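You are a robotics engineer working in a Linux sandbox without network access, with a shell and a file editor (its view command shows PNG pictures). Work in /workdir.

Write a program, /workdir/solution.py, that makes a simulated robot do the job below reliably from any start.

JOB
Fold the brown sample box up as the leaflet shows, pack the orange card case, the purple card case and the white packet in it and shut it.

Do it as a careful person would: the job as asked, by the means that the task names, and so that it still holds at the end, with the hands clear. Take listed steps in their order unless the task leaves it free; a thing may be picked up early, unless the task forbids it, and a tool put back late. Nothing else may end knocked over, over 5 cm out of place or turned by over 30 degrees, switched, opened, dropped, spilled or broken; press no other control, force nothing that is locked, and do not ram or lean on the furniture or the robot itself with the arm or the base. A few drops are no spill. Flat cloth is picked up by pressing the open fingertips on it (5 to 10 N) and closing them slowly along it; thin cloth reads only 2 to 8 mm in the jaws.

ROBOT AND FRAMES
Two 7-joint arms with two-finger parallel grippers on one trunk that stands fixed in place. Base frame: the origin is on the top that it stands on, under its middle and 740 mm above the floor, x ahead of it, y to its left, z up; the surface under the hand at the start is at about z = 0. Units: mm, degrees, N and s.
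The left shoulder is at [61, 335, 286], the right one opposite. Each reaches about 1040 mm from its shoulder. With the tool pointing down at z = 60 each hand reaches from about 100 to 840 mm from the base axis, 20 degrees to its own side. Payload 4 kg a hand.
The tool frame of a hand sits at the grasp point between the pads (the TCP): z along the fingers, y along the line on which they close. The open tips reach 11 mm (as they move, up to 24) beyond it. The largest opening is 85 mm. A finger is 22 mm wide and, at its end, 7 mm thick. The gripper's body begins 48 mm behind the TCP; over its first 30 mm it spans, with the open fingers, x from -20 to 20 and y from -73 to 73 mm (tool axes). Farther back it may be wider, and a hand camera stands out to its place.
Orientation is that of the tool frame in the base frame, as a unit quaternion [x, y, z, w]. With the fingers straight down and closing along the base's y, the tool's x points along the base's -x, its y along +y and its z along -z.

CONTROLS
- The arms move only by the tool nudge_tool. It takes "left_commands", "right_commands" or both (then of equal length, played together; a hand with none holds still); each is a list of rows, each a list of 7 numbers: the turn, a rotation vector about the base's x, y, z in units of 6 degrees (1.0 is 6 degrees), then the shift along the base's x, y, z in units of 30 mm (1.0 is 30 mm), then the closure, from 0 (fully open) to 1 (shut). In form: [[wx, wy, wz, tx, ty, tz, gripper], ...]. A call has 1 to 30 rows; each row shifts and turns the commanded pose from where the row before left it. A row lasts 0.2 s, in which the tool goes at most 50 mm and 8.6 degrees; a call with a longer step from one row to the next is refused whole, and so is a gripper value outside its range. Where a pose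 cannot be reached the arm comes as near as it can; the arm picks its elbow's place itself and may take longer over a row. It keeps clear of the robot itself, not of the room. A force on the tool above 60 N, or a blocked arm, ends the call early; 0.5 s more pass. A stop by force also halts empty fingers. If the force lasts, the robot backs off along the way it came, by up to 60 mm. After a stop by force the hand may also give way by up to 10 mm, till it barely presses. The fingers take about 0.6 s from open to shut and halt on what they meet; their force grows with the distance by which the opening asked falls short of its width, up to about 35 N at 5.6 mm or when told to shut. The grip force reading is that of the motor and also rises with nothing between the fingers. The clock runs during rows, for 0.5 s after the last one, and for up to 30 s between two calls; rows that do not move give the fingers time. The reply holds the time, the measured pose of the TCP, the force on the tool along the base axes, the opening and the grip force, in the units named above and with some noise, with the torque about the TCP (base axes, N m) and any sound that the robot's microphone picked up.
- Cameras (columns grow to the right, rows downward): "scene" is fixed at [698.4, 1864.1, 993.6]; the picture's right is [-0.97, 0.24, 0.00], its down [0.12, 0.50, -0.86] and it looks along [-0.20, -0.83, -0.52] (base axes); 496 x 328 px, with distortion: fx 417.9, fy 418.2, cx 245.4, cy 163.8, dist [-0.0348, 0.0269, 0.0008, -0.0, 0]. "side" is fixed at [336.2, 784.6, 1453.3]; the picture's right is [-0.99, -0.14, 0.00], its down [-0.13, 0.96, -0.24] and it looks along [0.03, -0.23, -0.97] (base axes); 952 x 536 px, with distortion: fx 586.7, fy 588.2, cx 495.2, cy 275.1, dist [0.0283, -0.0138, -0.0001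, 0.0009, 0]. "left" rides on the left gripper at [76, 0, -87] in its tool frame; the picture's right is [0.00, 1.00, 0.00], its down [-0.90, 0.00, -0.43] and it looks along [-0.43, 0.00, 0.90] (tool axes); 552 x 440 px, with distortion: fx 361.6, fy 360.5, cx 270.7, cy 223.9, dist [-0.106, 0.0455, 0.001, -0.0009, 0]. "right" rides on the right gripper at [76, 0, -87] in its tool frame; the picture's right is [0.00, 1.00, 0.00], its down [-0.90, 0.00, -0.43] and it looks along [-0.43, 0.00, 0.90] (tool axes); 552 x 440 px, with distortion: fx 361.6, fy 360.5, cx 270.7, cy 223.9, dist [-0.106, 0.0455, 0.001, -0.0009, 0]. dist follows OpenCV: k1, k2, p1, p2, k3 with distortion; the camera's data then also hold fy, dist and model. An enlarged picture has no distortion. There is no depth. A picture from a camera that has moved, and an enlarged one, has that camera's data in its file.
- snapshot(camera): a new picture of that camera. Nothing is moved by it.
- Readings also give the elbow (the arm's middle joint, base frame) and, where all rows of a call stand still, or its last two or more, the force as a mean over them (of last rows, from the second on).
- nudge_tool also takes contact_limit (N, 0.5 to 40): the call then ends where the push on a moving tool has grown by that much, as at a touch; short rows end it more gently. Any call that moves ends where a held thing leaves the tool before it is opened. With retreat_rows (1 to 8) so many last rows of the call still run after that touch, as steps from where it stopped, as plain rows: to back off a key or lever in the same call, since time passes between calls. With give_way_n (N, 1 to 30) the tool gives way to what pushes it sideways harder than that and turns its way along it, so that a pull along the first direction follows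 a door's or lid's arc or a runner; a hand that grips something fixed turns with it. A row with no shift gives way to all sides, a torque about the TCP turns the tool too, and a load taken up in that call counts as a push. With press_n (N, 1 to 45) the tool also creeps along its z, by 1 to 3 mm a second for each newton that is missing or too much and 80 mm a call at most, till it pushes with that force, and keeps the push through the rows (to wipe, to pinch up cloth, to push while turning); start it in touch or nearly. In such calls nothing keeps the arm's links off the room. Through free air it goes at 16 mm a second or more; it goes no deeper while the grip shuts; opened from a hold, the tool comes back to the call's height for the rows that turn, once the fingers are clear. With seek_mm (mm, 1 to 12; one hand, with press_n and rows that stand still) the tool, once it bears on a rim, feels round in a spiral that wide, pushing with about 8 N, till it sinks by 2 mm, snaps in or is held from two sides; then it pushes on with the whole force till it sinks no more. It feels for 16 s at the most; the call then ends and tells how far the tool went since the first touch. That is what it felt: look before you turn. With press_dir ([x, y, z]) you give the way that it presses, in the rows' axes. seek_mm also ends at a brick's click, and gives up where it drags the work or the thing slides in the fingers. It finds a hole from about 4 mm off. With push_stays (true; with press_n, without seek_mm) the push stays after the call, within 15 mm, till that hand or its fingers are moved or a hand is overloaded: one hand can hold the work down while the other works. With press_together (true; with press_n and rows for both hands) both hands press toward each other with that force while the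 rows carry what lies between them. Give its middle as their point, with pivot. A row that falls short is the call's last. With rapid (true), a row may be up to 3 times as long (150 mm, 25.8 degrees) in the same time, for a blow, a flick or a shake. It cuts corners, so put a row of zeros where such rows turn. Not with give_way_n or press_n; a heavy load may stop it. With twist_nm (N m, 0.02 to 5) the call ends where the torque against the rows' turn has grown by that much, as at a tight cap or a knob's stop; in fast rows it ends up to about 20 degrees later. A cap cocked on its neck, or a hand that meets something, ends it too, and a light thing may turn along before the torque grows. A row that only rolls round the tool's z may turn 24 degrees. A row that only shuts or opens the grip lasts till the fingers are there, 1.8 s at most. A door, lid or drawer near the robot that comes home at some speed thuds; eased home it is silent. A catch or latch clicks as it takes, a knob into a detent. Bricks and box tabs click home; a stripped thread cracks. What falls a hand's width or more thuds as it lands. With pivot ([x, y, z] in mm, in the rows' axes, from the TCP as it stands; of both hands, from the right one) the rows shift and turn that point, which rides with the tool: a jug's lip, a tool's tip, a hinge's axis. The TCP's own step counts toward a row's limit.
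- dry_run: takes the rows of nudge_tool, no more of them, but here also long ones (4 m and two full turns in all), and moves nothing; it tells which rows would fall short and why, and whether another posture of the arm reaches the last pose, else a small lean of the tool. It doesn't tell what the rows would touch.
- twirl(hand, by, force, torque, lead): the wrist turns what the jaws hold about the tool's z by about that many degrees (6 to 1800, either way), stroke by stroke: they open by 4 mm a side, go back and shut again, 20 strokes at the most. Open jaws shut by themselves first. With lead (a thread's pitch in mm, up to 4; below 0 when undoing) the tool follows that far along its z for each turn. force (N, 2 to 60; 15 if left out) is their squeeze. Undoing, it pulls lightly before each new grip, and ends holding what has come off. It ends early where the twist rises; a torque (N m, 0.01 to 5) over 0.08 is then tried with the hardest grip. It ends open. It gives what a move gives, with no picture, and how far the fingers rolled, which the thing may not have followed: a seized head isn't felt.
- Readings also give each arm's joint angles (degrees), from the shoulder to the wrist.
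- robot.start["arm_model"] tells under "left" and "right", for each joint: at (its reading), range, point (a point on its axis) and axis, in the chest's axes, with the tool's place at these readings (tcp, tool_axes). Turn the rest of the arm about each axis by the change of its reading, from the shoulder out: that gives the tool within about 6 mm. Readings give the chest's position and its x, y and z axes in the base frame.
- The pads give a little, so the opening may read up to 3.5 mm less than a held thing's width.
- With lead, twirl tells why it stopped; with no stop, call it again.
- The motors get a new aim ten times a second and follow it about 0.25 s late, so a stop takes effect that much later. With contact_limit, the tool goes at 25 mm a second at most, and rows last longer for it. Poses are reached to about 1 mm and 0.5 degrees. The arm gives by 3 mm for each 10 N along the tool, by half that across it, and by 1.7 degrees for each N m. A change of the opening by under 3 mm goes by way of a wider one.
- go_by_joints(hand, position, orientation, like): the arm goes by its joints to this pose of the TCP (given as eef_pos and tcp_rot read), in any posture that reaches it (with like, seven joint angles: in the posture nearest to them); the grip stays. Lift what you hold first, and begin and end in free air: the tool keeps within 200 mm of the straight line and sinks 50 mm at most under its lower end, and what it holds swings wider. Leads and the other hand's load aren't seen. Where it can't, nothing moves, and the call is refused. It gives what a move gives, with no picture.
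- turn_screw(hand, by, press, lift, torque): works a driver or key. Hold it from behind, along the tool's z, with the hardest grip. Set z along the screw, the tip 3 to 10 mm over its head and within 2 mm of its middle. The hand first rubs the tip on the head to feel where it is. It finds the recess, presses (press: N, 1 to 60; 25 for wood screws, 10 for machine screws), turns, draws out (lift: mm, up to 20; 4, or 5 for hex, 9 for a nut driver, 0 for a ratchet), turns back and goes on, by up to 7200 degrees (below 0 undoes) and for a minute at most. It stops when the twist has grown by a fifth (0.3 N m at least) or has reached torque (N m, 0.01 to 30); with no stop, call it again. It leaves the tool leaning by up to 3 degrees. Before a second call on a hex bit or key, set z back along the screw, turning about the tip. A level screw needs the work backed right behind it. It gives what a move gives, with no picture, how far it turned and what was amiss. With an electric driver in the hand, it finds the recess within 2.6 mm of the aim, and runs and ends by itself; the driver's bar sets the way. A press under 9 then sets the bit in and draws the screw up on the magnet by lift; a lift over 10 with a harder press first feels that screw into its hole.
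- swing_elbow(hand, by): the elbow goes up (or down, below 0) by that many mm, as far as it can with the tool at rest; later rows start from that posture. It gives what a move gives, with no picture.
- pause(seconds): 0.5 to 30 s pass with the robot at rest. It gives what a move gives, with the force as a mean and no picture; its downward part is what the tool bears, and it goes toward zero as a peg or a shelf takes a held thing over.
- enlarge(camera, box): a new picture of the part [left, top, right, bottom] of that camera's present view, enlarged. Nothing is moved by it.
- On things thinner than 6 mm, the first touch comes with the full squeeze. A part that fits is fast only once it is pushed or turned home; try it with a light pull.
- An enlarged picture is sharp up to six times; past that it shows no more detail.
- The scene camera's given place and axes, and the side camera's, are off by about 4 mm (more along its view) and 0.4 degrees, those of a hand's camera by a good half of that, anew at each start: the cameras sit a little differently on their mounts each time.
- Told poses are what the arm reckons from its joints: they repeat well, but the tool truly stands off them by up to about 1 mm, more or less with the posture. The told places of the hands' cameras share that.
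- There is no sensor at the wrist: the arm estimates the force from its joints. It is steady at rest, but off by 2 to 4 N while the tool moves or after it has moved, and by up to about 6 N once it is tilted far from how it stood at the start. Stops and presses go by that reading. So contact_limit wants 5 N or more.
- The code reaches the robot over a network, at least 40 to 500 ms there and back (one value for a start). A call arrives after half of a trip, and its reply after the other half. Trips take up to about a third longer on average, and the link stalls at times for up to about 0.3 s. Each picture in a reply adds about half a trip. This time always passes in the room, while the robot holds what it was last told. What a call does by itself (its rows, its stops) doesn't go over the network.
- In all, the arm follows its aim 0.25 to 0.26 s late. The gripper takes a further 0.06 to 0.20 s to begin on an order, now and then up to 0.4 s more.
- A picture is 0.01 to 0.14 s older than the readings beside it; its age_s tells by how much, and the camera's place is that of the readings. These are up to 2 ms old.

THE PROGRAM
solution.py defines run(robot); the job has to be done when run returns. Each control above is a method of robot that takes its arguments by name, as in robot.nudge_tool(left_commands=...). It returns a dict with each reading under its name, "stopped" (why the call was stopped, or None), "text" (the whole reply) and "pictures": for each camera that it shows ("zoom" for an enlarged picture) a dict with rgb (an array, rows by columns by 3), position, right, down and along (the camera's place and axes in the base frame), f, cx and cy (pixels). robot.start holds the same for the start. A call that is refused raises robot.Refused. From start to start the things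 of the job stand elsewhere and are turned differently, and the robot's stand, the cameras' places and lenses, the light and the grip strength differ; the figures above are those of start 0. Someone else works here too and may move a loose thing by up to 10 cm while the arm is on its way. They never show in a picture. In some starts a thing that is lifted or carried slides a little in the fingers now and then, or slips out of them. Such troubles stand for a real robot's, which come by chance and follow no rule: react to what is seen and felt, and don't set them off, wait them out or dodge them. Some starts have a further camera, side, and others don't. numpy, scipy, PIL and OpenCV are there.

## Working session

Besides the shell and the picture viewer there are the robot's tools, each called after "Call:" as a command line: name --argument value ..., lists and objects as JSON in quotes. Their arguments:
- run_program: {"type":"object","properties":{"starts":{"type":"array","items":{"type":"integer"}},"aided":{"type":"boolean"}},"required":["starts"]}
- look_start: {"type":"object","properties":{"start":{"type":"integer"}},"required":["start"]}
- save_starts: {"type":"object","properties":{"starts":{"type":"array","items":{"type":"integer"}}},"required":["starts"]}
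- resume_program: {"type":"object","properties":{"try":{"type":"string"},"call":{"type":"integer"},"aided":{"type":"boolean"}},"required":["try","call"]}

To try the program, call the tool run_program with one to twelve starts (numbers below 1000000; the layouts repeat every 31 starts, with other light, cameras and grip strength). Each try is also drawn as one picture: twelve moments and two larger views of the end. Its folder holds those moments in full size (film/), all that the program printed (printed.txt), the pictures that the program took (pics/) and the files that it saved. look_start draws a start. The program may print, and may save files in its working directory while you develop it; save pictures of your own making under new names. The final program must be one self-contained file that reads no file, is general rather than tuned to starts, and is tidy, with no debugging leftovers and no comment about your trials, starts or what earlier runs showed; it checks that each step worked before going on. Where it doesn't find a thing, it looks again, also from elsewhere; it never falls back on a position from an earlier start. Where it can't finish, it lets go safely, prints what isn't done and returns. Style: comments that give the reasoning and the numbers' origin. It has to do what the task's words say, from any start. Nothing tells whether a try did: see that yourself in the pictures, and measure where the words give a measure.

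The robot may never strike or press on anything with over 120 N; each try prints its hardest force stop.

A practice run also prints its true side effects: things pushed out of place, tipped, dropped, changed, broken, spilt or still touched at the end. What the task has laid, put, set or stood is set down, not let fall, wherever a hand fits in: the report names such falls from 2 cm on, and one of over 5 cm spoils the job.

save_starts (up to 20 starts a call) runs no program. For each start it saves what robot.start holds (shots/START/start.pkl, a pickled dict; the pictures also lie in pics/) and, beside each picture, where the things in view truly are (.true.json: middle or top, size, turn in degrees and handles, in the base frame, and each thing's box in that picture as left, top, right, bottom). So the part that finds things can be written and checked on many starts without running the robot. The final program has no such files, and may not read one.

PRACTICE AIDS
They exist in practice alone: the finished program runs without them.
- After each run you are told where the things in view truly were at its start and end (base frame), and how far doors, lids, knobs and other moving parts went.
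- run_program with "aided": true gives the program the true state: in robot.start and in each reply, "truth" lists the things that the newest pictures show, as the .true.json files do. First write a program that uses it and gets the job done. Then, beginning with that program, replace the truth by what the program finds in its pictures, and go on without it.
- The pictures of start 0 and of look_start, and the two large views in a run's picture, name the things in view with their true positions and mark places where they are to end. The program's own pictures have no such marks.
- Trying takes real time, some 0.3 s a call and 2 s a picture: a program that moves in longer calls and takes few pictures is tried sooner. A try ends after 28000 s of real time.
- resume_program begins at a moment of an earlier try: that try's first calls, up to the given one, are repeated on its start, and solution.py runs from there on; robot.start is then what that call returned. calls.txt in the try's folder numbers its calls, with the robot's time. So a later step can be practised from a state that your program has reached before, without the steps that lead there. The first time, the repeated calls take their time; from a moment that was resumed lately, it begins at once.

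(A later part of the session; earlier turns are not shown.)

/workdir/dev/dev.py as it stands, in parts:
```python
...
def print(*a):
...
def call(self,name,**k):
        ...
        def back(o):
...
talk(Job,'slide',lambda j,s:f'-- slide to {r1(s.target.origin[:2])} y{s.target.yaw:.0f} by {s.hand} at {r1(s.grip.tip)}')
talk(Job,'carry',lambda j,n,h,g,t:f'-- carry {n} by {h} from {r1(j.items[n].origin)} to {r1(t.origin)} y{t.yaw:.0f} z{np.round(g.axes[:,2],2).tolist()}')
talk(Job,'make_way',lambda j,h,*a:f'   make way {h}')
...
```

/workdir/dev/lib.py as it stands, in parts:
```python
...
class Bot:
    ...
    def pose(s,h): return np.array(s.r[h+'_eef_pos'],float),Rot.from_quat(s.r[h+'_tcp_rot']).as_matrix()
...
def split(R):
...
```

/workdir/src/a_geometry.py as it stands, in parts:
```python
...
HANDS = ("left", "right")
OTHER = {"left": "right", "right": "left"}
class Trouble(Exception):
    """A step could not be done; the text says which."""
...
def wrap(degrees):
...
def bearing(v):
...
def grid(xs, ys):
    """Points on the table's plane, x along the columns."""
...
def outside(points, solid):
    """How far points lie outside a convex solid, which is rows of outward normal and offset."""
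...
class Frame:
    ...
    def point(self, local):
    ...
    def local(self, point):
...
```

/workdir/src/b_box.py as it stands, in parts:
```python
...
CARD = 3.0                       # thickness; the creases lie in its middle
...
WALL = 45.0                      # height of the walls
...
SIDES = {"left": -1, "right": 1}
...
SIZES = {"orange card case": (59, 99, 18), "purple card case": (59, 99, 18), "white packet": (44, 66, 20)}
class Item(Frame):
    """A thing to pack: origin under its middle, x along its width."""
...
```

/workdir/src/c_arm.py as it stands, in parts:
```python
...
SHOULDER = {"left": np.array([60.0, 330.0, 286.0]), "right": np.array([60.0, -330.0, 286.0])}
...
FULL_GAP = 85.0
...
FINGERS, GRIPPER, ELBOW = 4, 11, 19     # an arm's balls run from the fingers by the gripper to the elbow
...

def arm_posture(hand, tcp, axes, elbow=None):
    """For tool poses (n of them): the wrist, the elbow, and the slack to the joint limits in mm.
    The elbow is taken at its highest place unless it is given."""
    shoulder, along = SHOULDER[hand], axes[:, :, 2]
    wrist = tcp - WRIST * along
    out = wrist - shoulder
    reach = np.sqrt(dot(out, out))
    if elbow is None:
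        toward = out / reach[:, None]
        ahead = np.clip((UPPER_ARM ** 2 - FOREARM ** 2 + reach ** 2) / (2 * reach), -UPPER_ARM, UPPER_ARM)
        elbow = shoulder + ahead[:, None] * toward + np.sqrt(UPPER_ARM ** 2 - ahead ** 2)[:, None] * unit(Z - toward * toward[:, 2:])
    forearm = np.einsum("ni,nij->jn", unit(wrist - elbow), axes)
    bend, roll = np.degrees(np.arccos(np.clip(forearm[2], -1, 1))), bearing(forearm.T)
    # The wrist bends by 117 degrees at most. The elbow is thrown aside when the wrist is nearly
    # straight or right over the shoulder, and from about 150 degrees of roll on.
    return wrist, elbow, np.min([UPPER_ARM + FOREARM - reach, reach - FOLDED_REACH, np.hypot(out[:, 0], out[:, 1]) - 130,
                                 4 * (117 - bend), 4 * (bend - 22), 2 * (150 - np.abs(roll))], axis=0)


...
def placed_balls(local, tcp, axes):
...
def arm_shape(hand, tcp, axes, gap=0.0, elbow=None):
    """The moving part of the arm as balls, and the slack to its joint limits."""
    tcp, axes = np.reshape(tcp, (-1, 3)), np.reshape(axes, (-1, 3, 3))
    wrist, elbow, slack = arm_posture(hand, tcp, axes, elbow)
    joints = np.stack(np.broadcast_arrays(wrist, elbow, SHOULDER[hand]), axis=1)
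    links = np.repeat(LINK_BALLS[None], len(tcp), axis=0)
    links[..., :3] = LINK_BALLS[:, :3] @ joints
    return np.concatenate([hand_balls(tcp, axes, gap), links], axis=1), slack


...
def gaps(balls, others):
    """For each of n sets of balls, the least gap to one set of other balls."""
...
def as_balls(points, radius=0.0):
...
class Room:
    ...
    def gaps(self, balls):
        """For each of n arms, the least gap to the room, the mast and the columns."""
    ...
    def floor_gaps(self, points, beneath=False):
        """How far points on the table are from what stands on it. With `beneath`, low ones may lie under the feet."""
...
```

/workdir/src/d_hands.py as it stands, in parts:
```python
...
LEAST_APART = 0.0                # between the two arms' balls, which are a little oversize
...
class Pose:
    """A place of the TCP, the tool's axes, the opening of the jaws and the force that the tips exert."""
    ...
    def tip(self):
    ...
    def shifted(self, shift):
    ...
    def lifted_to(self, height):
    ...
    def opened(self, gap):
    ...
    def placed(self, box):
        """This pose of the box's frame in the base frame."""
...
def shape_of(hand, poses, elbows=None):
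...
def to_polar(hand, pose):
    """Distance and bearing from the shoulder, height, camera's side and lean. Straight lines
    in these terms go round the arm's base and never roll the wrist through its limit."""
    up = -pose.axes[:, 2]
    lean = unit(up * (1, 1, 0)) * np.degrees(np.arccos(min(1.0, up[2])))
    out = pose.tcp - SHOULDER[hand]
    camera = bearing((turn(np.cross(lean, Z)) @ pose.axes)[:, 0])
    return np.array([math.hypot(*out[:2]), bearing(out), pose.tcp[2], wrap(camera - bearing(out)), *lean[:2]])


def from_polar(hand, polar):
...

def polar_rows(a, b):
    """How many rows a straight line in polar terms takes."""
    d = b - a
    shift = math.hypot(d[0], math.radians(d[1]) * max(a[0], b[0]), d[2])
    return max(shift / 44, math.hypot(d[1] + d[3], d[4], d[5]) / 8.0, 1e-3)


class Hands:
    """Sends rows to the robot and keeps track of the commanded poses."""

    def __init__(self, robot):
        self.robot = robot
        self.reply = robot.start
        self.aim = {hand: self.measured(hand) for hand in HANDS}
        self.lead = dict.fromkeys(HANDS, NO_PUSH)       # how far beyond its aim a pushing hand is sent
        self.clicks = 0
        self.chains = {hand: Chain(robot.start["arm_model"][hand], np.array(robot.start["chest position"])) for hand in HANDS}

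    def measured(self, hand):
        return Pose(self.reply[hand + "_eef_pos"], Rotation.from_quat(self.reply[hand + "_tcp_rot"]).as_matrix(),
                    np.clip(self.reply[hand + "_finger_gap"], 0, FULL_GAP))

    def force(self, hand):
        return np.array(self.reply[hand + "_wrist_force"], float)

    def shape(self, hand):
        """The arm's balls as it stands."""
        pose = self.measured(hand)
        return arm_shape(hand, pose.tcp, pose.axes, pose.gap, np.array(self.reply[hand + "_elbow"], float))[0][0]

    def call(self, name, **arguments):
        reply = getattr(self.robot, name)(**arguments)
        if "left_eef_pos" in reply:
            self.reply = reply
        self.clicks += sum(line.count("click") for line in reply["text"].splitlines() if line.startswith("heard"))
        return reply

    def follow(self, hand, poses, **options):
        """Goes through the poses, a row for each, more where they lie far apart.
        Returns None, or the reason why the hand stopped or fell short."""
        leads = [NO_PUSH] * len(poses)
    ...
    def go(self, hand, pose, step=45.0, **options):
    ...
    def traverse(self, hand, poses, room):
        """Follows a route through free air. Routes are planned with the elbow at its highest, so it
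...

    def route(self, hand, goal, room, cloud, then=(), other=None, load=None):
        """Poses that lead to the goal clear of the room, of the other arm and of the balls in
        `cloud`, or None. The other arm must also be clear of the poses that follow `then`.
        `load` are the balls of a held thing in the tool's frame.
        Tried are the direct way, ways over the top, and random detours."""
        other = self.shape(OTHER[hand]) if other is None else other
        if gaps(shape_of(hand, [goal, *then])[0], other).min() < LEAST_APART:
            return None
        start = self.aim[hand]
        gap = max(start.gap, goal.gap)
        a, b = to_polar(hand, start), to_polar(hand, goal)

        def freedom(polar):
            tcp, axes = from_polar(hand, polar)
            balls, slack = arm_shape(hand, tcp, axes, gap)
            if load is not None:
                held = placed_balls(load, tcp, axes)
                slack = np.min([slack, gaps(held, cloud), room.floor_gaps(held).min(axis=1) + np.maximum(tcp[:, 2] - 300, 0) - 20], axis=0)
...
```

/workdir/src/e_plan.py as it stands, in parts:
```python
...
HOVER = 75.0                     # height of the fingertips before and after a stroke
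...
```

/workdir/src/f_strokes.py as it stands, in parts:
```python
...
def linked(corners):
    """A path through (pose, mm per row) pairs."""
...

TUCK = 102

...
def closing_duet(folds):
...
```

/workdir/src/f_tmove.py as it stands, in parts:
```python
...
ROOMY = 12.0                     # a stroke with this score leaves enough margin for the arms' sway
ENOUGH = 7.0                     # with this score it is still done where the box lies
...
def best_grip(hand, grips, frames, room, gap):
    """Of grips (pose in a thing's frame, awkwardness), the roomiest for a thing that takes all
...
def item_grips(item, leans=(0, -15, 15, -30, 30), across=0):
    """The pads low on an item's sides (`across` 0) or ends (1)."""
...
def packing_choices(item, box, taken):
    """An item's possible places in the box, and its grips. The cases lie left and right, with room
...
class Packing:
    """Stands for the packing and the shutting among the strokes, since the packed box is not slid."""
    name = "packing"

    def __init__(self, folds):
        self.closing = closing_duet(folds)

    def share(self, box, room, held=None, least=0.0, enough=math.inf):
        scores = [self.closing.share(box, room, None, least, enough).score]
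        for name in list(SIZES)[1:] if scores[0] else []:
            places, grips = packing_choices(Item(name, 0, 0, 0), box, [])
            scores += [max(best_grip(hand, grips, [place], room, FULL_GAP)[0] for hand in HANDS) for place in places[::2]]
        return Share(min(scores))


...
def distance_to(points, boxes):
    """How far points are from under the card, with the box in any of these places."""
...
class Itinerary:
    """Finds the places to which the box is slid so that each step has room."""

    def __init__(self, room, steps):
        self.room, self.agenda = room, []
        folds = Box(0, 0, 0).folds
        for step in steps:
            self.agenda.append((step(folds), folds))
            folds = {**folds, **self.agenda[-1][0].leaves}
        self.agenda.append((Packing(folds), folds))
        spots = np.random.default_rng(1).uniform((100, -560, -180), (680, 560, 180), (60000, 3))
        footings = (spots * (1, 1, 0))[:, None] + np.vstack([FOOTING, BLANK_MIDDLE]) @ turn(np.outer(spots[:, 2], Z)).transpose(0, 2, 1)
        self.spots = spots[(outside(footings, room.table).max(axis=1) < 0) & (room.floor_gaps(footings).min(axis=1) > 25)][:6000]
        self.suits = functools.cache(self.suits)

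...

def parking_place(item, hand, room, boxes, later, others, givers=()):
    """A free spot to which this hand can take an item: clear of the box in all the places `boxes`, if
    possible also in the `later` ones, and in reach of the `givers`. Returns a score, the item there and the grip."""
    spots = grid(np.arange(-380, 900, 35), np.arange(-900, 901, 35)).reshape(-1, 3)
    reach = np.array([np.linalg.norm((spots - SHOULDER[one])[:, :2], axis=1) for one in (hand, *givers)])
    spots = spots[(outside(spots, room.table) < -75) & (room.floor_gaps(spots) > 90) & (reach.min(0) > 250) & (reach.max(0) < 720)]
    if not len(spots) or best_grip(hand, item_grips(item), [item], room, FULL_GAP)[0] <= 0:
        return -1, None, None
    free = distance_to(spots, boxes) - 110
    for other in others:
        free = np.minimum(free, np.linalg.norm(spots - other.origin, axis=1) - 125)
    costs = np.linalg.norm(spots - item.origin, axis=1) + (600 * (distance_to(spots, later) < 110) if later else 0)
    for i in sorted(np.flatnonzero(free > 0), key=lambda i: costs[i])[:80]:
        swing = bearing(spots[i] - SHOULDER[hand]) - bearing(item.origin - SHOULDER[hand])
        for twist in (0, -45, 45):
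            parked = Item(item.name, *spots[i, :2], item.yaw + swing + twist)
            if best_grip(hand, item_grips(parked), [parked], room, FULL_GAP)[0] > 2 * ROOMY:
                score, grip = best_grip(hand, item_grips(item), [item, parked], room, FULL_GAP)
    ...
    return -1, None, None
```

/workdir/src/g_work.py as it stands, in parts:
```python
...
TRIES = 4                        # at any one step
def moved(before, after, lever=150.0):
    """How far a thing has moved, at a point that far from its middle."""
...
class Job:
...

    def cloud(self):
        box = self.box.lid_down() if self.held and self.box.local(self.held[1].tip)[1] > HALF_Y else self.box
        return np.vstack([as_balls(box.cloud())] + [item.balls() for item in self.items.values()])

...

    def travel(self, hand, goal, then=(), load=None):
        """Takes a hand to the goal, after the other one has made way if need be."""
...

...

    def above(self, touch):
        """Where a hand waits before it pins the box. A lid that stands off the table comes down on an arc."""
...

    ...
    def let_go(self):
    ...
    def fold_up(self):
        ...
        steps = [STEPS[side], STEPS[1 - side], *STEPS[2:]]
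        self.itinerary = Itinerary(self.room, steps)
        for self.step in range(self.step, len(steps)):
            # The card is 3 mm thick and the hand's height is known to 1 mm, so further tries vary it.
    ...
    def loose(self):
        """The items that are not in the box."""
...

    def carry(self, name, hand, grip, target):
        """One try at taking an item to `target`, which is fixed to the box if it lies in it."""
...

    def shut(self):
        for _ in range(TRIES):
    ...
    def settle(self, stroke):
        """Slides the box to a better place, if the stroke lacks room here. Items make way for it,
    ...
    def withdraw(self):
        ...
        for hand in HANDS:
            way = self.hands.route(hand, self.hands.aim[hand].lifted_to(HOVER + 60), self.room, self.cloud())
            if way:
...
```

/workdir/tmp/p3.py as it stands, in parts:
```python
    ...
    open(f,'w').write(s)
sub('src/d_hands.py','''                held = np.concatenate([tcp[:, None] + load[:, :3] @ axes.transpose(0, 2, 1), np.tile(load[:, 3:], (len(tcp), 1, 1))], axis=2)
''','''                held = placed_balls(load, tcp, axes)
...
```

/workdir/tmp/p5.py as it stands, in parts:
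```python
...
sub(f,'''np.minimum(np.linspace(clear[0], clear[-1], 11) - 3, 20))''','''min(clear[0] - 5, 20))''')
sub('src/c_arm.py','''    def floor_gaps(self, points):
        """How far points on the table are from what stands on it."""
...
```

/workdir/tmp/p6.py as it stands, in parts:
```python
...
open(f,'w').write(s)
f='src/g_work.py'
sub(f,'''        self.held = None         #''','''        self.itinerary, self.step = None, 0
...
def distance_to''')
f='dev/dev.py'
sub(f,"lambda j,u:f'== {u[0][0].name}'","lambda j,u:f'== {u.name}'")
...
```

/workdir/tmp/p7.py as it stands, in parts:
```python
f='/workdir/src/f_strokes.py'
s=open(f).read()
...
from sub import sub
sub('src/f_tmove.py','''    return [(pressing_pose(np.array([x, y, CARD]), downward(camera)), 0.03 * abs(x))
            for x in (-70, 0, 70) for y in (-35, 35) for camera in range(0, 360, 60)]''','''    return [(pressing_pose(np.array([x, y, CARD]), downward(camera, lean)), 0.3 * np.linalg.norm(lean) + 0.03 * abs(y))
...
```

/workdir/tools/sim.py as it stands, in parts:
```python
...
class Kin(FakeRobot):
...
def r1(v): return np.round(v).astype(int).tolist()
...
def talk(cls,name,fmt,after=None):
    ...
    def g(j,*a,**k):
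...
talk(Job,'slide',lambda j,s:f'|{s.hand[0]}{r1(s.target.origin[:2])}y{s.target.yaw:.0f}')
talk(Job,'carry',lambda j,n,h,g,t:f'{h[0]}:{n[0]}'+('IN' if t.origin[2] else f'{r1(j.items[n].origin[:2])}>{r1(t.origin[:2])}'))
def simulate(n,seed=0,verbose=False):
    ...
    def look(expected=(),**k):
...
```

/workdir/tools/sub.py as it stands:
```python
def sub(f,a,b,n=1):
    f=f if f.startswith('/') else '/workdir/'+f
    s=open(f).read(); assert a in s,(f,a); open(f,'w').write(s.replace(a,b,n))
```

```bash
cd /workdir && python3 - <<'E'
import sys; sys.path.insert(0,'tools')
from sub import sub
sub('src/f_strokes.py','TUCK = 102','TUCK = 105')
# route as a free function
f='src/d_hands.py'
s=open(f).read()
a=s.index('    def route(self')
body=s[a:]; s=s[:a].rstrip()+'\n'
body='\n'.join(l[4:] for l in body.split('\n'))
body=body.replace('''def route(self, hand, goal, room, cloud, then=(), other=None, load=None):
    """Poses that lead to the goal clear of the room, of the other arm and of the balls in
    `cloud`, or None. The other arm must also be clear of the poses that follow `then`.
    `load` are the balls of a held thing in the tool's frame.
    Tried are the direct way, ways over the top, and random detours."""
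    other = self.shape(OTHER[hand]) if other is None else other
    if gaps(shape_of(hand, [goal, *then])[0], other).min() < LEAST_APART:
        return None
    start = self.aim[hand]
''','''def route(hand, start, goal, room, cloud, other, load=None):
    """Poses that lead to the goal clear of the room, of the `other` arm's balls and of those in
    `cloud`, or None. `load` are the balls of a held thing in the tool's frame.
    Tried are the direct way, ways over the top, and random detours."""
''')
i=s.index('class Hands:')
s=s[:i]+body.rstrip()+'\n\n\n'+s[i:]
open(f,'w').write(s)

f='src/f_tmove.py'
s=open(f).read()
a=s.index('def parking_place')
s=s[:a]+'''class Carry:
    """A hand, its grip on an item, and where it is to take the item."""

    def __init__(self, hand, item, target, grips, room):
        self.hand, self.item, self.target = hand, item, target
        self.score, self.grip = best_grip(hand, grips, [item, target], room, FULL_GAP)
        self.boxed = target.origin[2] > 0

    def load(self):
        """The held item as balls in the tool's frame."""
        return as_balls((self.item.local(self.item.balls()[:, :3]) - self.grip.tcp) @ self.grip.axes, 10)

    def over(self, item):
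        """An item is carried low, so that it would not fall far; it crosses walls with 12 mm to spare."""
        return self.grip.placed(item).opened(0).shifted((WALL + 12 if item.origin[2] > 0 else 20) * Z)

    def has_way(self, start, room, cloud):
        """Whether the hand can get to the item and on to the target, with the other arm out of the way."""
        other = as_balls([SHOULDER[OTHER[self.hand]] + height * Z for height in (0, 70)], 62)
        wide = self.grip.placed(self.item).opened(FULL_GAP).lifted_to(HOVER)
        return bool(route(self.hand, start, wide, room, cloud, other)
                    and route(self.hand, self.over(self.item), self.over(self.target), room, cloud, other, self.load()))


def packing_carries(item, box, taken, room):
    """The ways to put an item in the box, the roomiest first."""
    places, grips = packing_choices(item, box, taken)
    carries = [Carry(hand, item, place, grips, room) for hand in HANDS for place in places]
    return sorted((carry for carry in carries if carry.score > 3), key=lambda carry: -carry.score)


def parking_carries(item, room, boxes, later, others):
    """The ways to set an item down clear of the box in all the places `boxes`: first those that are also
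    clear of the `later` ones, and near. Behind the arms' columns it would be hard to get back."""
    spots = grid(np.arange(130, 900, 35), np.arange(-1000, 1001, 35)).reshape(-1, 3)
    spots = spots[(outside(spots, room.table) < -75) & (room.floor_gaps(spots) > 90)]
    free = np.min([distance_to(spots, boxes) - 110] + [np.linalg.norm(spots - other.origin, axis=1) - 125 for other in others], axis=0)
    costs = np.linalg.norm(spots - item.origin, axis=1) + (1000 * (distance_to(spots, later) < 110) if later else 0)
    grips = item_grips(item)
    scores = {hand: best_grip(hand, grips, [item], room, FULL_GAP)[0] for hand in HANDS}
    choices = [(costs[i] + 60 * max(ROOMY - scores[hand], 0), hand, i) for hand in HANDS if scores[hand] > 0
               for i in np.flatnonzero(free > 0) if 250 < np.linalg.norm((spots[i] - SHOULDER[hand])[:2]) < 720]
    for _, hand, i in sorted(choices):
        swing = bearing(spots[i] - SHOULDER[hand]) - bearing(item.origin - SHOULDER[hand])
        for twist in (0, -45, 45):
            parked = Item(item.name, *spots[i, :2], item.yaw + swing + twist)
            if best_grip(hand, grips, [parked], room, FULL_GAP)[0] > 2 * ROOMY:
                carry = Carry(hand, item, parked, grips, room)
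                if carry.score > 0:
                    yield carry
'''
open(f,'w').write(s)

f='src/g_work.py'
s=open(f).read()
a=s.index('    def travel('); b=s.index('    def above(')
s=s[:a]+'''    def way_to(self, hand, goal, then=(), other=None, load=None):
        """A route to the goal, or None. The other arm must also be clear of the poses that follow `then`."""
        other = self.hands.shape(OTHER[hand]) if other is None else other
        if gaps(shape_of(hand, [goal, *then])[0], other).min() < LEAST_APART:
            return None
        return route(hand, self.hands.aim[hand], goal, self.room, self.cloud(), other, load)

    def travel(self, hand, goal, then=(), load=None):
        """Takes a hand to the goal, after the other one has made way if need be."""
        stop = None
        for _ in range(TRIES):
            way = None if stop else self.way_to(hand, goal, then, load=load)
            if way is None:
                self.make_way(OTHER[hand], hand, goal, then)
                way = self.way_to(hand, goal, then, load=load)
            if way is None:
                raise Trouble(f"no clear way for the {hand} hand")
            stop = self.hands.traverse(hand, way, self.room)
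            if not stop or load is not None and "left the tool" in stop:
                return
            self.hands.call("swing_elbow", hand=hand, by=250)
        raise Trouble(f"the {hand} hand was stopped on its way: {stop}")

    def make_way(self, hand, mover, goal, then):
        """Takes this hand to the nearest place from which the other one can get to its goal."""
        if self.held and self.held[0] == hand:
            self.let_go()
        now = to_polar(hand, self.hands.aim[hand])
        places = np.array([(radius, side, height, roll, 0, 0) for radius in (330, 430, 530) for side in range(-120, 121, 15)
                           for height in (150, 280) for roll in (-60, 0, 60)], float)
        tcp, axes = from_polar(hand, places)
        balls, slack = arm_shape(hand, tcp, axes)
        wanted = np.vstack([self.hands.shape(mover), *shape_of(mover, [goal, *then])[0]])
        apart = gaps(balls, wanted)
        free = np.min([slack, self.room.gaps(balls), apart + 15, gaps(balls[:, :GRIPPER], self.cloud())], axis=0) > 25
        cost = np.array([polar_rows(now, place) for place in places]) - np.minimum(apart, 200) / 30 - np.minimum(apart, 65) / 4
        nearest = sorted(np.flatnonzero(free), key=lambda i: cost[i])
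        for i in nearest[:8] + nearest[8::len(nearest) // 12 + 1]:
            if self.way_to(mover, goal, then, balls[i]):
                way = self.way_to(hand, Pose(tcp[i], axes[i], self.hands.aim[hand].gap))
                if way and not self.hands.traverse(hand, way, self.room):
                    return
        raise Trouble(f"no place to take the {hand} hand out of the way")

'''+s[b:]
a=s.index('    def carry('); b=s.index('    def shut(')
s=s[:a]+'''    def carry(self, carries):
        """One try at the first of these carries that has a way. Returns it, or None if none has."""
        self.let_go()
        plan = next((plan for plan in itertools.islice(carries, 12)
                     if plan.has_way(self.hands.aim[plan.hand], self.room, self.cloud(plan.item.name))), None)
        if plan is None:
            return None
        hands, hand, grip, name, box = self.hands, plan.hand, plan.grip, plan.item.name, self.box
        opening = min(FULL_GAP, grip.gap + 24)
        self.travel(hand, grip.placed(plan.item).opened(opening).lifted_to(HOVER), [grip.placed(plan.item), grip.placed(plan.target)])
        self.look()
        if moved(plan.item, self.items[name], 50) > 20:
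            return plan
        item = self.items[name]
        wide = grip.placed(item).opened(opening)
        stop = hands.follow(hand, linked([(hands.aim[hand], 0), (wide.lifted_to(35), 25), (wide, 9), (wide, 9)])[1:])
        stop = stop or hands.follow(hand, [wide.opened(0)] * 4)
        try:
            if not stop and abs(hands.measured(hand).gap - grip.gap) < 6:
                self.bring(plan, self.items.pop(name), box)
        finally:
            free = hands.aim[hand].opened(min(FULL_GAP, grip.gap + (9 if plan.boxed else 16)))
            hands.follow(hand, [free] * 3)
            hands.go(hand, free.lifted_to(HOVER + 20), 20)
        self.look()
        return plan

    def bring(self, plan, item, box):
        """Takes the gripped item to its target, which goes with the box if it lies in it. Whatever
        happens on the way, the item is lowered till it stands."""
        hands, hand, grip, target = self.hands, plan.hand, plan.grip, plan.target
        try:
            hands.go(hand, plan.over(item), 10)
            if self.gripping(hand, grip):
                self.travel(hand, plan.over(target), [grip.placed(target)], plan.load())
            if self.gripping(hand, grip):
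                self.look()
                if plan.boxed:
                    target = Item(item.name, *self.box.point(box.local(target.origin))[:2], target.yaw + self.box.yaw - box.yaw, CARD)
                give = grip.placed(target).opened(0)
                hands.follow(hand, linked([(hands.aim[hand], 0), (give.lifted_to(hands.aim[hand].tip[2]), 20),
                                           (give.shifted(8 * Z), 12), (give, 3)])[1:])
        finally:
            below = hands.measured(hand)
            if self.gripping(hand, grip) and below.tcp[2] > grip.tcp[2] + CARD + 5:
                hands.go(hand, hands.aim[hand].shifted((grip.tcp[2] - below.tcp[2]) * Z), 5, contact_limit=8)
            self.items[item.name] = Item(item.name, *below.tcp[:2], bearing((below.axes @ grip.axes.T)[:, 0]), target.origin[2])

    def gripping(self, hand, grip):
        return abs(self.hands.measured(hand).gap - grip.gap) < 8

    def others(self, name):
        return [item for item in self.items.values() if item.name != name]

    def clear_away(self, name, boxes, later=(), suits=None):
        """Sets an item down clear of the box in all these places. Returns whether it could."""
        for _ in range(2 * TRIES):
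            plan = self.carry(filter(suits, parking_carries(self.items[name], self.room, boxes, later, self.others(name))))
            if plan is None:
                break
            if np.linalg.norm(self.items[name].origin - plan.target.origin) < 25:
                return True
        return False

    def pack(self):
        """Where no hand reaches both an item and the box, the item is passed on by way of the table."""
        def carries(item):
            return packing_carries(item, self.box, self.others(item.name), self.room)

        for _ in range(4 * TRIES):
            if not self.loose():
                return
            self.settle(self.itinerary.agenda[-1][0])
            item = min(self.loose(), key=lambda item: list(SIZES).index(item.name))
            if not (self.carry(carries(item)) or self.clear_away(
                    item.name, [self.box], suits=lambda plan: any(onward.score > ENOUGH for onward in carries(plan.target)))):
                break
        raise Trouble(f"the {item.name} could not be packed")

'''+s[b:]
s=s.replace('''    def cloud(self):
''','''    def cloud(self, without=None):
        """The card and the items as balls.""" 
'''.replace('""" \n','"""\n')).replace('[item.balls() for item in self.items.values()])','[item.balls() for item in self.others(without)])')
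s=s.replace('way = self.hands.route(hand, self.hands.aim[hand].lifted_to(HOVER + 60), self.room, self.cloud())','way = self.way_to(hand, self.hands.aim[hand].lifted_to(HOVER + 60))')
open(f,'w').write(s)
sub('tools/sim.py','''talk(Job,'carry',lambda j,n,h,g,t:f'{h[0]}:{n[0]}'+('IN' if t.origin[2] else f'{r1(j.items[n].origin[:2])}>{r1(t.origin[:2])}'))''','''talk(Job,'bring',lambda j,p,*a:f'{p.hand[0]}:{p.item.name[0]}{p.score:.0f}'+('IN' if p.boxed else f'{r1(p.item.origin[:2])}>{r1(p.target.origin[:2])}'))''')
sub('dev/dev.py','''talk(Job,'carry',lambda j,n,h,g,t:f'-- carry {n} by {h} from {r1(j.items[n].origin)} to {r1(t.origin)} y{t.yaw:.0f} z{np.round(g.axes[:,2],2).tolist()}')''','''talk(Job,'bring',lambda j,p,*a:f'-- carry {p.item.name} by {p.hand} s{p.score:.0f} from {r1(p.item.origin)} to {r1(p.target.origin)} y{p.target.yaw:.0f} z{np.round(p.grip.axes[:,2],2).tolist()}')''')
E
cd tools; time timeout 570 python3 sim.py
```

```text
1/0 FAIL Trouble('the purple card case could not be packed') pack t602 looks 64 cpu 17 l:o35[437, 593]>[480, 645] l:w35[540, 437]>[585, 540] |r[307, 424]y-139 ls11 l:p33[682, 416]>[760, 365] l:o35[480, 645]>[550, 785] l:w28[585, 540]>[235, 15] |l[363, 359]y-3 rs27 lfe19 rfe20 fw12 |l[369, 268]y29 iw26 lbe15 |l[260, 415]y-133 rbe31 bw15 llw27 rlw32 lf27 |l[341, 374]y165 l:o30IN
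0/0 FAIL Trouble('the purple card case could not be packed') pack t532 looks 58 cpu 20 l:p35[647, 402]>[690, 365] |l[286, 448]y-115 rs15 l:o35[462, 703]>[480, 750] l:w35[598, 247]>[655, 190] |l[383, 351]y14 ls12 lfe30 rfe31 fw13 |r[369, 268]y29 iw21 lbe15 |l[337, 403]y-163 rbe25 bw29 llw35 rlw26 lf13 |l[341, 374]y165 l:o30IN
3/0 ok t581 looks 58 cpu 17 slides 2 parks 2
2/0 ok t660 looks 70 cpu 29 slides 5 parks 4
4/0 ok t581 looks 58 cpu 18 slides 2 parks 2
5/0 FAIL Trouble('no place to take the right hand out of the way') fold_up>perform>prepare>travel>make_way t364 looks 35 cpu 13 ls32 rs11 lfe33 rfe22 fw28 iw17 lbe29 r:o35[485, -215]>[585, -300] |l[417, -152]y82 rbe32 bw25 llw14
7/0 ok t642 looks 63 cpu 13 slides 3 parks 3
6/0 ok t620 looks 62 cpu 18 slides 4 parks 2
8/0 ok t590 looks 61 cpu 19 slides 2 parks 3
9/0 ok t599 looks 61 cpu 19 slides 2 parks 3
10/0 ok t559 looks 55 cpu 17 slides 2 parks 1
11/0 ok t579 looks 58 cpu 17 slides 2 parks 2
13/0 ok t581 looks 58 cpu 16 slides 2 parks 2
12/0 ok t719 looks 75 cpu 21 slides 3 parks 7
14/0 FAIL Trouble('no place to take the left hand out of the way') fold_up>perform>prepare>travel>make_way t202 looks 17 cpu 21 ls10 r:o5[70, -191]>[445, -650] r:p23[130, 12]>[620, -475] r:w26[213, -93]>[585, -615] |l[298, 14]y167 rs18
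15/0 ok t633 looks 65 cpu 26 slides 4 parks 3
16/0 FAIL Trouble('no room to fold the right side') fold_up>perform>prepare t92 looks 9 cpu 17 ls12 l:o35[284, -243]>[270, -335] r:p26[246, -93]>[340, -440]
17/0 FAIL Trouble('no place to take the right hand out of the way') fold_up>perform>prepare>travel>make_way t284 looks 29 cpu 11 ls32 r:o35[498, -320]>[515, -440] |l[420, -25]y-177 rs27 lfe35 rfe29 fw26 iw31 lbe34 rbe31
18/0 ok t549 looks 57 cpu 15 slides 1 parks 3
19/0 ok t609 looks 60 cpu 15 slides 3 parks 2
20/0 ok t607 looks 62 cpu 15 slides 3 parks 3
21/0 ok t585 looks 58 cpu 19 slides 2 parks 2
22/0 ok t594 looks 61 cpu 19 slides 2 parks 3
23/0 ok t570 looks 58 cpu 18 slides 2 parks 2
24/0 ok t538 looks 55 cpu 16 slides 1 parks 2
25/0 FAIL Trouble('the purple card case could not be packed') pack t547 looks 56 cpu 19 ls10 l:o35[521, 689]>[550, 785] l:p25[520, 530]>[655, 715] l:w30[614, 587]>[760, 435] |l[363, 359]y-3 rs27 lfe19 rfe20 fw12 |l[417, 276]y44 iw12 lbe31 rbe14 bw25 |l[353, 446]y178 llw35 rlw13 lf30 |l[341, 374]y165 l:o13IN
26/0 FAIL Trouble('no place to take the right hand out of the way') fold_up>perform>prepare>travel>make_way t315 looks 35 cpu 10 ls31 r:o35[474, -4]>[725, -230] r:p26[364, -264]>[375, -440] r:w35[483, -217]>[655, -335] |r[420, -25]y-177 rs27 lfe35 rfe29 fw26 iw31 lbe34 rbe31
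27/0 FAIL Trouble('the purple card case could not be packed') pack t524 looks 53 cpu 18 ls11 l:o35[459, 664]>[550, 820] l:w24[577, 556]>[760, 470] |l[363, 359]y-3 rs27 lfe19 rfe20 fw12 |l[369, 268]y29 iw26 lbe15 |l[260, 415]y-133 rbe31 bw15 llw27 rlw32 lf29 |l[341, 374]y165 l:o30IN
28/0 ok t574 looks 58 cpu 17 slides 2 parks 2
30/0 ok t570 looks 58 cpu 14 slides 1 parks 3
29/0 FAIL Trouble('no clear way for the right hand') pack>carry>bring>travel t533 looks 54 cpu 18 rs26 l:w35[546, 506]>[690, 540] |l[383, 351]y14 ls12 lfe32 rfe34 fw13 |l[381, 273]y18 iw15 lbe13 rbe18 bw17 |l[266, 397]y-129 llw27 rlw32 lf18 |l[341, 374]y165 l:o30IN l:p35[671, 285]>[620, 225] r:p11IN
real	4m31.993s
user	8m46.928s
sys	0m11.651s
```

```bash
cd /workdir && python3 - <<'E'
import sys; sys.path.insert(0,'tools')
from sub import sub
f='src/g_work.py'
sub(f,'self.make_way(OTHER[hand], hand, goal, then)','self.make_way(OTHER[hand], hand, goal, then, load)')
sub(f,'def make_way(self, hand, mover, goal, then):','def make_way(self, hand, mover, goal, then, load):')
sub(f,'if self.way_to(mover, goal, then, balls[i]):','if self.way_to(mover, goal, then, balls[i], load):')
sub(f,'''        self.itinerary = Itinerary(self.room, steps)
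''','''        giver = min(HANDS, key=lambda hand: sum(np.linalg.norm(item.origin - SHOULDER[hand]) ** 2 for item in self.items.values()))
        self.itinerary = Itinerary(self.room, steps, giver)
''')
f='src/f_tmove.py'
sub(f,'''    """Stands for the packing and the shutting among the strokes, since the packed box is not slid."""''','''    """Stands for the packing and the shutting among the strokes, since the packed box is not slid.
    The `giver` is the hand on whose side the items lie."""''')
sub(f,'''    def __init__(self, folds):
        self.closing = closing_duet(folds)''','''    def __init__(self, folds, giver):
        self.closing, self.giver = closing_duet(folds), giver''')
sub(f,'''[max(best_grip(hand, grips, [place], room, FULL_GAP)[0] for hand in HANDS) for place in places[::2]]''','''[best_grip(self.giver, grips, [place], room, FULL_GAP)[0] for place in places[::2]]''')
sub(f,'def __init__(self, room, steps):','def __init__(self, room, steps, giver):')
sub(f,'Packing(folds), folds','Packing(folds, giver), folds')
E
cat > tmp/d1.py <<'E'
import sys; sys.path.insert(0,'/workdir/tools')
from sim import *
f=Job.make_way
def mw(self,hand,mover,goal,then,load):
    try: return f(self,hand,mover,goal,then,load)
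    except Trouble:
        far=np.array([[0,0,5000,1.]]); H=self.hands
        print('mover',mover,r1(to_polar(mover,H.aim[mover])),'->',r1(to_polar(mover,goal)),'box tip',r1(self.box.local(H.aim[mover].tip)),r1(self.box.local(goal.tip)),'free route',bool(self.way_to(mover,goal,then,far)),'other',r1(to_polar(hand,H.aim[hand])),r1(self.box.local(H.aim[hand].tip)))
        b,s=shape_of(mover,[H.aim[mover],goal]); print(' slack',s,'room',self.room.gaps(b),'cloud',gaps(b[:,:GRIPPER],self.cloud()),'other',gaps(b,H.shape(hand)))
        b,s=shape_of(hand,[H.aim[hand]]); print(' other: slack',s,'room',self.room.gaps(b),'cloud',gaps(b[:,:GRIPPER],self.cloud()))
        raise
Job.make_way=mw
for n in sys.argv[1:]: simulate(*map(int,n.split('/')))
E
cd tmp; (timeout 300 python3 d1.py 5 17 > a.txt &  timeout 300 python3 d1.py 26 14 >b.txt; wait); cat a.txt b.txt
```

```text
mover left [611, -77, 98, -22, 0, 0] -> [513, -69, 114, 15, -28, 4] box tip [-142, 197, 75] [-20, 158, 94] free route True other [280, 54, 110, 28, -40, 6] [20, 183, 92]
 slack [112.47695744  81.9540574 ] room [ 39.01254272 107.52388   ] cloud [22.272549 72.0637  ] other [ 27.941101 -35.255367]
 other: slack [21.74386162] room [45.63389587] cloud [60.02971]
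5/0 FAIL Trouble('no place to take the right hand out of the way') fold_up>perform>prepare>travel>mw>make_way t364 looks 35 cpu 13 ls32 rs11 lfe33 rfe22 fw28 iw17 lbe29 r:o35[485, -215]>[585, -300] |l[417, -152]y82 rbe32 bw25 llw14
mover left [529, -59, 98, -27, 0, 0] -> [548, -54, 93, -123, -2, 40] box tip [97, 95, 75] [45, 102, 75] free route False other [453, 18, 98, -15, 1, -14] [-60, 160, 75]
 slack [121.3643841   27.73757132] room [159.41678076 111.73410397] cloud [38.825947 47.59714 ] other [62.98294 74.60888]
 other: slack [77.55305906] room [39.49880488] cloud [76.75]
17/0 FAIL Trouble('no place to take the right hand out of the way') fold_up>perform>prepare>travel>mw>make_way t284 looks 29 cpu 11 ls32 r:o35[498, -320]>[515, -440] |l[420, -25]y-177 rs27 lfe35 rfe29 fw26 iw31 lbe34 rbe31
mover left [529, -59, 98, -27, 0, 0] -> [548, -54, 93, -123, -2, 40] box tip [97, 95, 75] [45, 102, 75] free route False other [453, 18, 98, -15, 1, -14] [-60, 160, 75]
 slack [121.3643841   27.73757132] room [159.41678076 111.73410397] cloud [38.825947 47.59714 ] other [62.98294 74.60888]
 other: slack [77.55305906] room [89.06535649] cloud [76.75]
26/0 FAIL Trouble('no place to take the right hand out of the way') fold_up>perform>prepare>travel>mw>make_way t315 looks 35 cpu 11 ls31 r:o35[474, -4]>[725, -230] r:p26[364, -264]>[375, -440] r:w35[483, -217]>[655, -335] |r[420, -25]y-177 rs27 lfe35 rfe29 fw26 iw31 lbe34 rbe31
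mover right [530, 105, 280, 0, 0, 0] -> [576, 43, 98, 124, 0, 0] box tip [403, -82, 257] [-169, -88, 75] free route True other [426, -68, 98, 10, 0, 0] [60, 95, 75]
 slack [124.45271184  51.17496921] room [34.06414032 17.62465631] cloud [332.28577  41.31784] other [66.999695 28.419052]
 other: slack [76.3470115] room [137.74813843] cloud [70.08893]
14/0 FAIL Trouble('no place to take the left hand out of the way') fold_up>perform>prepare>travel>mw>make_way t202 looks 17 cpu 21 ls10 r:o5[70, -191]>[445, -650] r:p23[130, 12]>[620, -475] r:w26[213, -93]>[585, -615] |l[298, 14]y167 rs18
```

```bash
cd /workdir && python3 - <<'E'
import sys; sys.path.insert(0,'tools')
from sub import sub
f='src/c_arm.py'
sub(f,'''def arm_posture(hand, tcp, axes, elbow=None):
    """For tool poses (n of them): the wrist, the elbow, and the slack to the joint limits in mm.
    The elbow is taken at its highest place unless it is given."""''','''def arm_posture(hand, tcp, axes, elbow=None):
    """For tool poses (n of them): the wrist, the elbow, the slack to the joint limits in mm and the
    last joint's roll. The elbow is taken at its highest place unless it is given."""''')
sub(f,'''2 * (150 - np.abs(roll))], axis=0)''','''2 * (150 - np.abs(roll))], axis=0), roll''')
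sub(f,'wrist, elbow, slack = arm_posture','wrist, elbow, slack, _ = arm_posture')
f='src/d_hands.py'
sub(f,'''    return np.array([math.hypot(*out[:2]), bearing(out), pose.tcp[2], wrap(camera - bearing(out)), *lean[:2]])''','''    roll = arm_posture(hand, pose.tcp[None], pose.axes[None])[3][0]
    return np.array([math.hypot(*out[:2]), bearing(out), pose.tcp[2], roll + wrap(camera - bearing(out) - roll), *lean[:2]])''')
f='src/g_work.py'
sub(f,'''        places = np.array([(radius, side, height, roll, 0, 0) for radius in (330, 430, 530) for side in range(-120, 121, 15)''','''        places = np.array([(radius, SIDES[hand] * inward, height, roll, 0, 0) for radius in (330, 430, 530) for inward in range(-120, 76, 15)''')
sub(f,'''            if way is None:
                self.make_way(OTHER[hand], hand, goal, then, load)
                way = self.way_to(hand, goal, then, load=load)
            if way is None:
                raise Trouble(f"no clear way for the {hand} hand")
            stop''','''            if way is None and self.make_way(OTHER[hand], hand, goal, then, load):
                way = self.way_to(hand, goal, then, load=load)
            if way is None:
                # This hand may itself be what keeps the other one from leaving.
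                if load is None and self.make_way(hand, OTHER[hand], self.hands.aim[OTHER[hand]], (), None):
                    continue
                break
            stop''')
sub(f,'''        raise Trouble(f"the {hand} hand was stopped on its way: {stop}")''','''        raise Trouble(f"no clear way for the {hand} hand")''')
sub(f,'''                    return
        raise Trouble(f"no place to take the {hand} hand out of the way")''','''                    return True
        return False''')
sub(f,'''from which the other one can get to its goal."""''','''from which the other one can get to its goal. Returns whether it could."""''')
s=open('tmp/d1.py').read().replace('''    try: return f(self,hand,mover,goal,then,load)
    except Trouble:''','''    if f(self,hand,mover,goal,then,load): return True
    else:''').replace('        raise\n','')
open('tmp/d1.py','w').write(s)
E
cd tmp; (timeout 300 python3 d1.py 5 17 0 25 29 > a.txt &  timeout 300 python3 d1.py 26 14 16 1 27 >b.txt; wait); cat a.txt b.txt
```

```text
mover left [454, -57, 98, -7, 0, 0] -> [426, -74, 98, 10, 0, 0] box tip [-55, 25, 75] [60, 95, 75] free route True other [375, 81, 98, -10, 0, 0] [151, 0, 75]
 slack [87.75527402 76.07630104] room [159.41678076 110.4609375 ] cloud [69.97405  70.088905] other [ 45.847885 -49.816708]
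 other: slack [56.70826386] room [46.93946075] cloud [39.599144]
mover left [611, -77, 98, -22, 0, 0] -> [513, -69, 114, 15, -28, 4] box tip [-142, 197, 75] [-20, 158, 94] free route True other [280, 54, 110, 28, -40, 6] [20, 183, 92]
 slack [112.47695744  81.9540574 ] room [ 39.01254272 107.52388   ] cloud [22.272549 72.0637  ] other [ 27.941101 -35.255367]
 other: slack [21.74386162] room [45.63389587] cloud [60.02971]
5/0 ok t572 looks 56 cpu 16 slides 1 parks 2
17/0 ok t533 looks 53 cpu 7 slides 1 parks 1
0/0 ok t639 looks 67 cpu 20 slides 5 parks 3
25/0 ok t694 looks 71 cpu 18 slides 4 parks 5
29/0 ok t591 looks 59 cpu 17 slides 4 parks 1
26/0 ok t565 looks 59 cpu 8 slides 1 parks 3
mover right [381, 66, 114, -52, -34, 21] -> [555, 62, 94, 42, 0, 0] box tip [0, 120, 96] [-130, 0, 75] free route True other [517, -67, 98, -10, 0, 0] [0, 280, 75]
 slack [ 94.32536305 132.45051314] room [74.8949585  51.16607053] cloud [79.05949 35.97057] other [ 27.60553 -75.31816]
 other: slack [115.69237115] room [142.94462253] cloud [15.6763]
mover left [517, -67, 98, -10, 0, 0] -> [517, -67, 98, -10, 0, 0] box tip [0, 280, 75] [0, 280, 75] free route True other [381, 66, 114, -52, -34, 21] [0, 120, 96]
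 slack [115.69237115 115.69237115] room [142.94462253 142.94462253] cloud [15.6763 15.6763] other [27.60553 27.60553]
 other: slack [94.32536305] room [74.8949585] cloud [84.909584]
14/0 FAIL Trouble('no clear way for the right hand') pack>settle>slide>travel t506 looks 49 cpu 25 ls10 r:o5[70, -191]>[445, -650] r:p23[130, 12]>[620, -475] r:w26[213, -93]>[585, -615] |l[298, 14]y167 rs18 lfe16 rfe17 fw14 iw17 lbe25 rbe21 |r[199, 127]y-166 bw21 llw20 rlw24 lf21 |r[392, -256]y174
16/0 FAIL Trouble('no room to fold the right side') fold_up>perform>prepare t92 looks 9 cpu 15 ls12 l:o35[284, -243]>[270, -335] r:p26[246, -93]>[340, -440]
1/0 ok t724 looks 76 cpu 16 slides 5 parks 6
27/0 ok t626 looks 62 cpu 16 slides 4 parks 2
```

```bash
cd /workdir && python3 - <<'E'
import sys; sys.path.insert(0,'tools')
from sub import sub
f='src/d_hands.py'
s=open(f).read()
a=s.index('def polar_rows'); b=s.index('class Hands:')
s=s[:a]+'''def polar_rows(a, b):
    """How many rows straight lines in polar terms take."""
    d = (b - a).T
    shift = np.linalg.norm([d[0], np.radians(d[1]) * np.maximum(a.T[0], b.T[0]), d[2]], axis=0)
    return np.maximum(shift / 44, np.linalg.norm([d[1] + d[3], d[4], d[5]], axis=0) / 8.0)


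def polar_line(corners):
    return np.vstack([np.linspace(p, q, math.ceil(polar_rows(p, q)) + 1)[1:] for p, q in zip(corners, corners[1:]) if np.any(p != q)] or [corners[-1]])


def detour(a, b, clear):
    """Corners of a way from a to b, or None: random branches grow from both ends till they meet."""
    chance = np.random.default_rng(0)
    low, high = (230, min(a[1], b[1]) - 30, 100, -120, -20, -20), (760, max(a[1], b[1]) + 30, 480, 120, 20, 20)
    trees = [[[a]], [[b]]]
    for count in range(300):
        growing, waiting = trees[count % 2], trees[1 - count % 2]
        aim = chance.uniform(low, high)
        branch = growing[polar_rows(np.array([way[-1] for way in growing]), aim).argmin()]
        tip = branch[-1] + (aim - branch[-1]) * min(1.0, chance.uniform(1, 6) / polar_rows(branch[-1], aim))
        if clear([branch[-1], tip]):
            growing.append([*branch, tip])
            facing = waiting[polar_rows(np.array([way[-1] for way in waiting]), tip).argmin()]
            if clear([tip, facing[-1]]):
                corners = (growing[-1] + facing[::-1])[::-1 if count % 2 else 1]
                for first in range(len(corners)):
                    last = next((i for i in range(len(corners) - 1, first + 1, -1) if clear([corners[first], corners[i]])), first + 1)
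                    corners = corners[:first + 1] + corners[last:]
                return corners
    return None


def route(hand, start, goal, room, cloud, other, load=None):
    """Poses that lead to the goal clear of the room, of the `other` arm's balls and of those in
    `cloud`, or None. `load` are the balls of a held thing in the tool's frame."""
    gap = max(start.gap, goal.gap)
    a, b = to_polar(hand, start), to_polar(hand, goal)

    def freedom(polar):
        tcp, axes = from_polar(hand, polar)
        balls, slack = arm_shape(hand, tcp, axes, gap)
        if load is not None:
            held = placed_balls(load, tcp, axes)
            slack = np.min([slack, gaps(held, cloud), room.floor_gaps(held).min(axis=1) + np.maximum(tcp[:, 2] - 300, 0) - 20], axis=0)
        return np.min([slack + 10, room.gaps(balls), gaps(balls, other), gaps(balls[:, :GRIPPER], cloud)], axis=0)

    # A hand that stands close to something must be able to leave, and to arrive.
    leaving, arriving = freedom([a, b]) - 3

    def clear(corners):
        polar = polar_line(corners)
        return np.all(freedom(polar) >= np.minimum(15, np.minimum(leaving + 1.5 * polar_rows(polar, a), arriving + 1.5 * polar_rows(polar, b))))

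    def raised(polar, height):
        return np.array([*polar[:2], max(polar[2], height), *polar[3:]])

    ways = [[a, raised(a, height), raised(b, height), b] for height in (0, 60, 95, 130, 190, 260, 340, 420)]
    corners = next(filter(clear, ways), None) or detour(a, b, clear)
    return corners and [Pose(tcp, axes, goal.gap) for tcp, axes in zip(*from_polar(hand, polar_line(corners)))]


'''+s[b:]
open(f,'w').write(s)
sub('src/g_work.py','cost = np.array([polar_rows(now, place) for place in places])','cost = polar_rows(now, places)')
E
cd tmp; cat > d2.py <<'E'
import sys; sys.path.insert(0,'/workdir/tools')
from sim import *
f=Job.clear_away
def ca(self,name,boxes,*a,**k):
    r=f(self,name,boxes,*a,**k); it=self.items[name]
    if not r: print('cannot clear',name,r1(it.origin),round(it.yaw),[[round(best_grip(h,item_grips(it,across=c),[it],self.room,85)[0]) for h in HANDS] for c in(0,1)])
    return r
Job.clear_away=ca
g=Itinerary.slides
def sl(self,box,first,fixed=()):
    r=g(self,box,first,fixed); print('slides',len(fixed),[(r1(s.target.origin[:2]),round(s.target.yaw)) for s in r]); return r
Itinerary.slides=sl
for n in sys.argv[1:]: simulate(*map(int,n.split('/')),verbose=True)
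E
(timeout 300 python3 d1.py 14 > a.txt &  timeout 300 python3 d2.py 16 >b.txt; wait); cat a.txt b.txt; timeout 100 python3 t9.py 16 18 21
```

```text
mover right [381, 66, 114, -52, -34, 21] -> [555, 62, 94, 42, 0, 0] box tip [0, 120, 96] [-130, 0, 75] free route True other [517, -67, 98, -10, 0, 0] [0, 280, 75]
 slack [ 94.32536305 132.45051314] room [74.8949585  51.16607053] cloud [79.05949 35.97057] other [ 27.60553 -75.31816]
 other: slack [115.69237115] room [142.94462253] cloud [15.6763]
mover left [517, -67, 98, -10, 0, 0] -> [517, -67, 98, -10, 0, 0] box tip [0, 280, 75] [0, 280, 75] free route True other [381, 66, 114, -52, -34, 21] [0, 120, 96]
 slack [115.69237115 115.69237115] room [142.94462253 142.94462253] cloud [15.6763 15.6763] other [27.60553 27.60553]
 other: slack [94.32536305] room [74.8949585] cloud [84.909584]
14/0 FAIL Trouble('no clear way for the right hand') pack>settle>slide>travel t523 looks 49 cpu 24 ls10 r:o5[70, -191]>[445, -650] r:p23[130, 12]>[620, -475] r:w26[213, -93]>[585, -615] |l[298, 14]y167 rs18 lfe16 rfe17 fw14 iw17 lbe25 rbe21 |r[199, 127]y-166 bw21 llw20 rlw24 lf21 |r[392, -256]y174
slides 0 [([467, -177], 43), ([497, -222], 43)]
slides 0 [([467, -177], 43), ([497, -222], 43)]
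slides 0 [([467, -177], 43), ([497, -222], 43)]
cannot clear white packet [103, -167, 0] 76 [[35, -5], [-1, 26]]
slides 1 []
16/0 FAIL Trouble('no room to fold the right side') fold_up>perform>prepare t92 looks 9 cpu 15 ls12 l:o35[284, -243]>[270, -335] r:p26[246, -93]>[340, -440]
```

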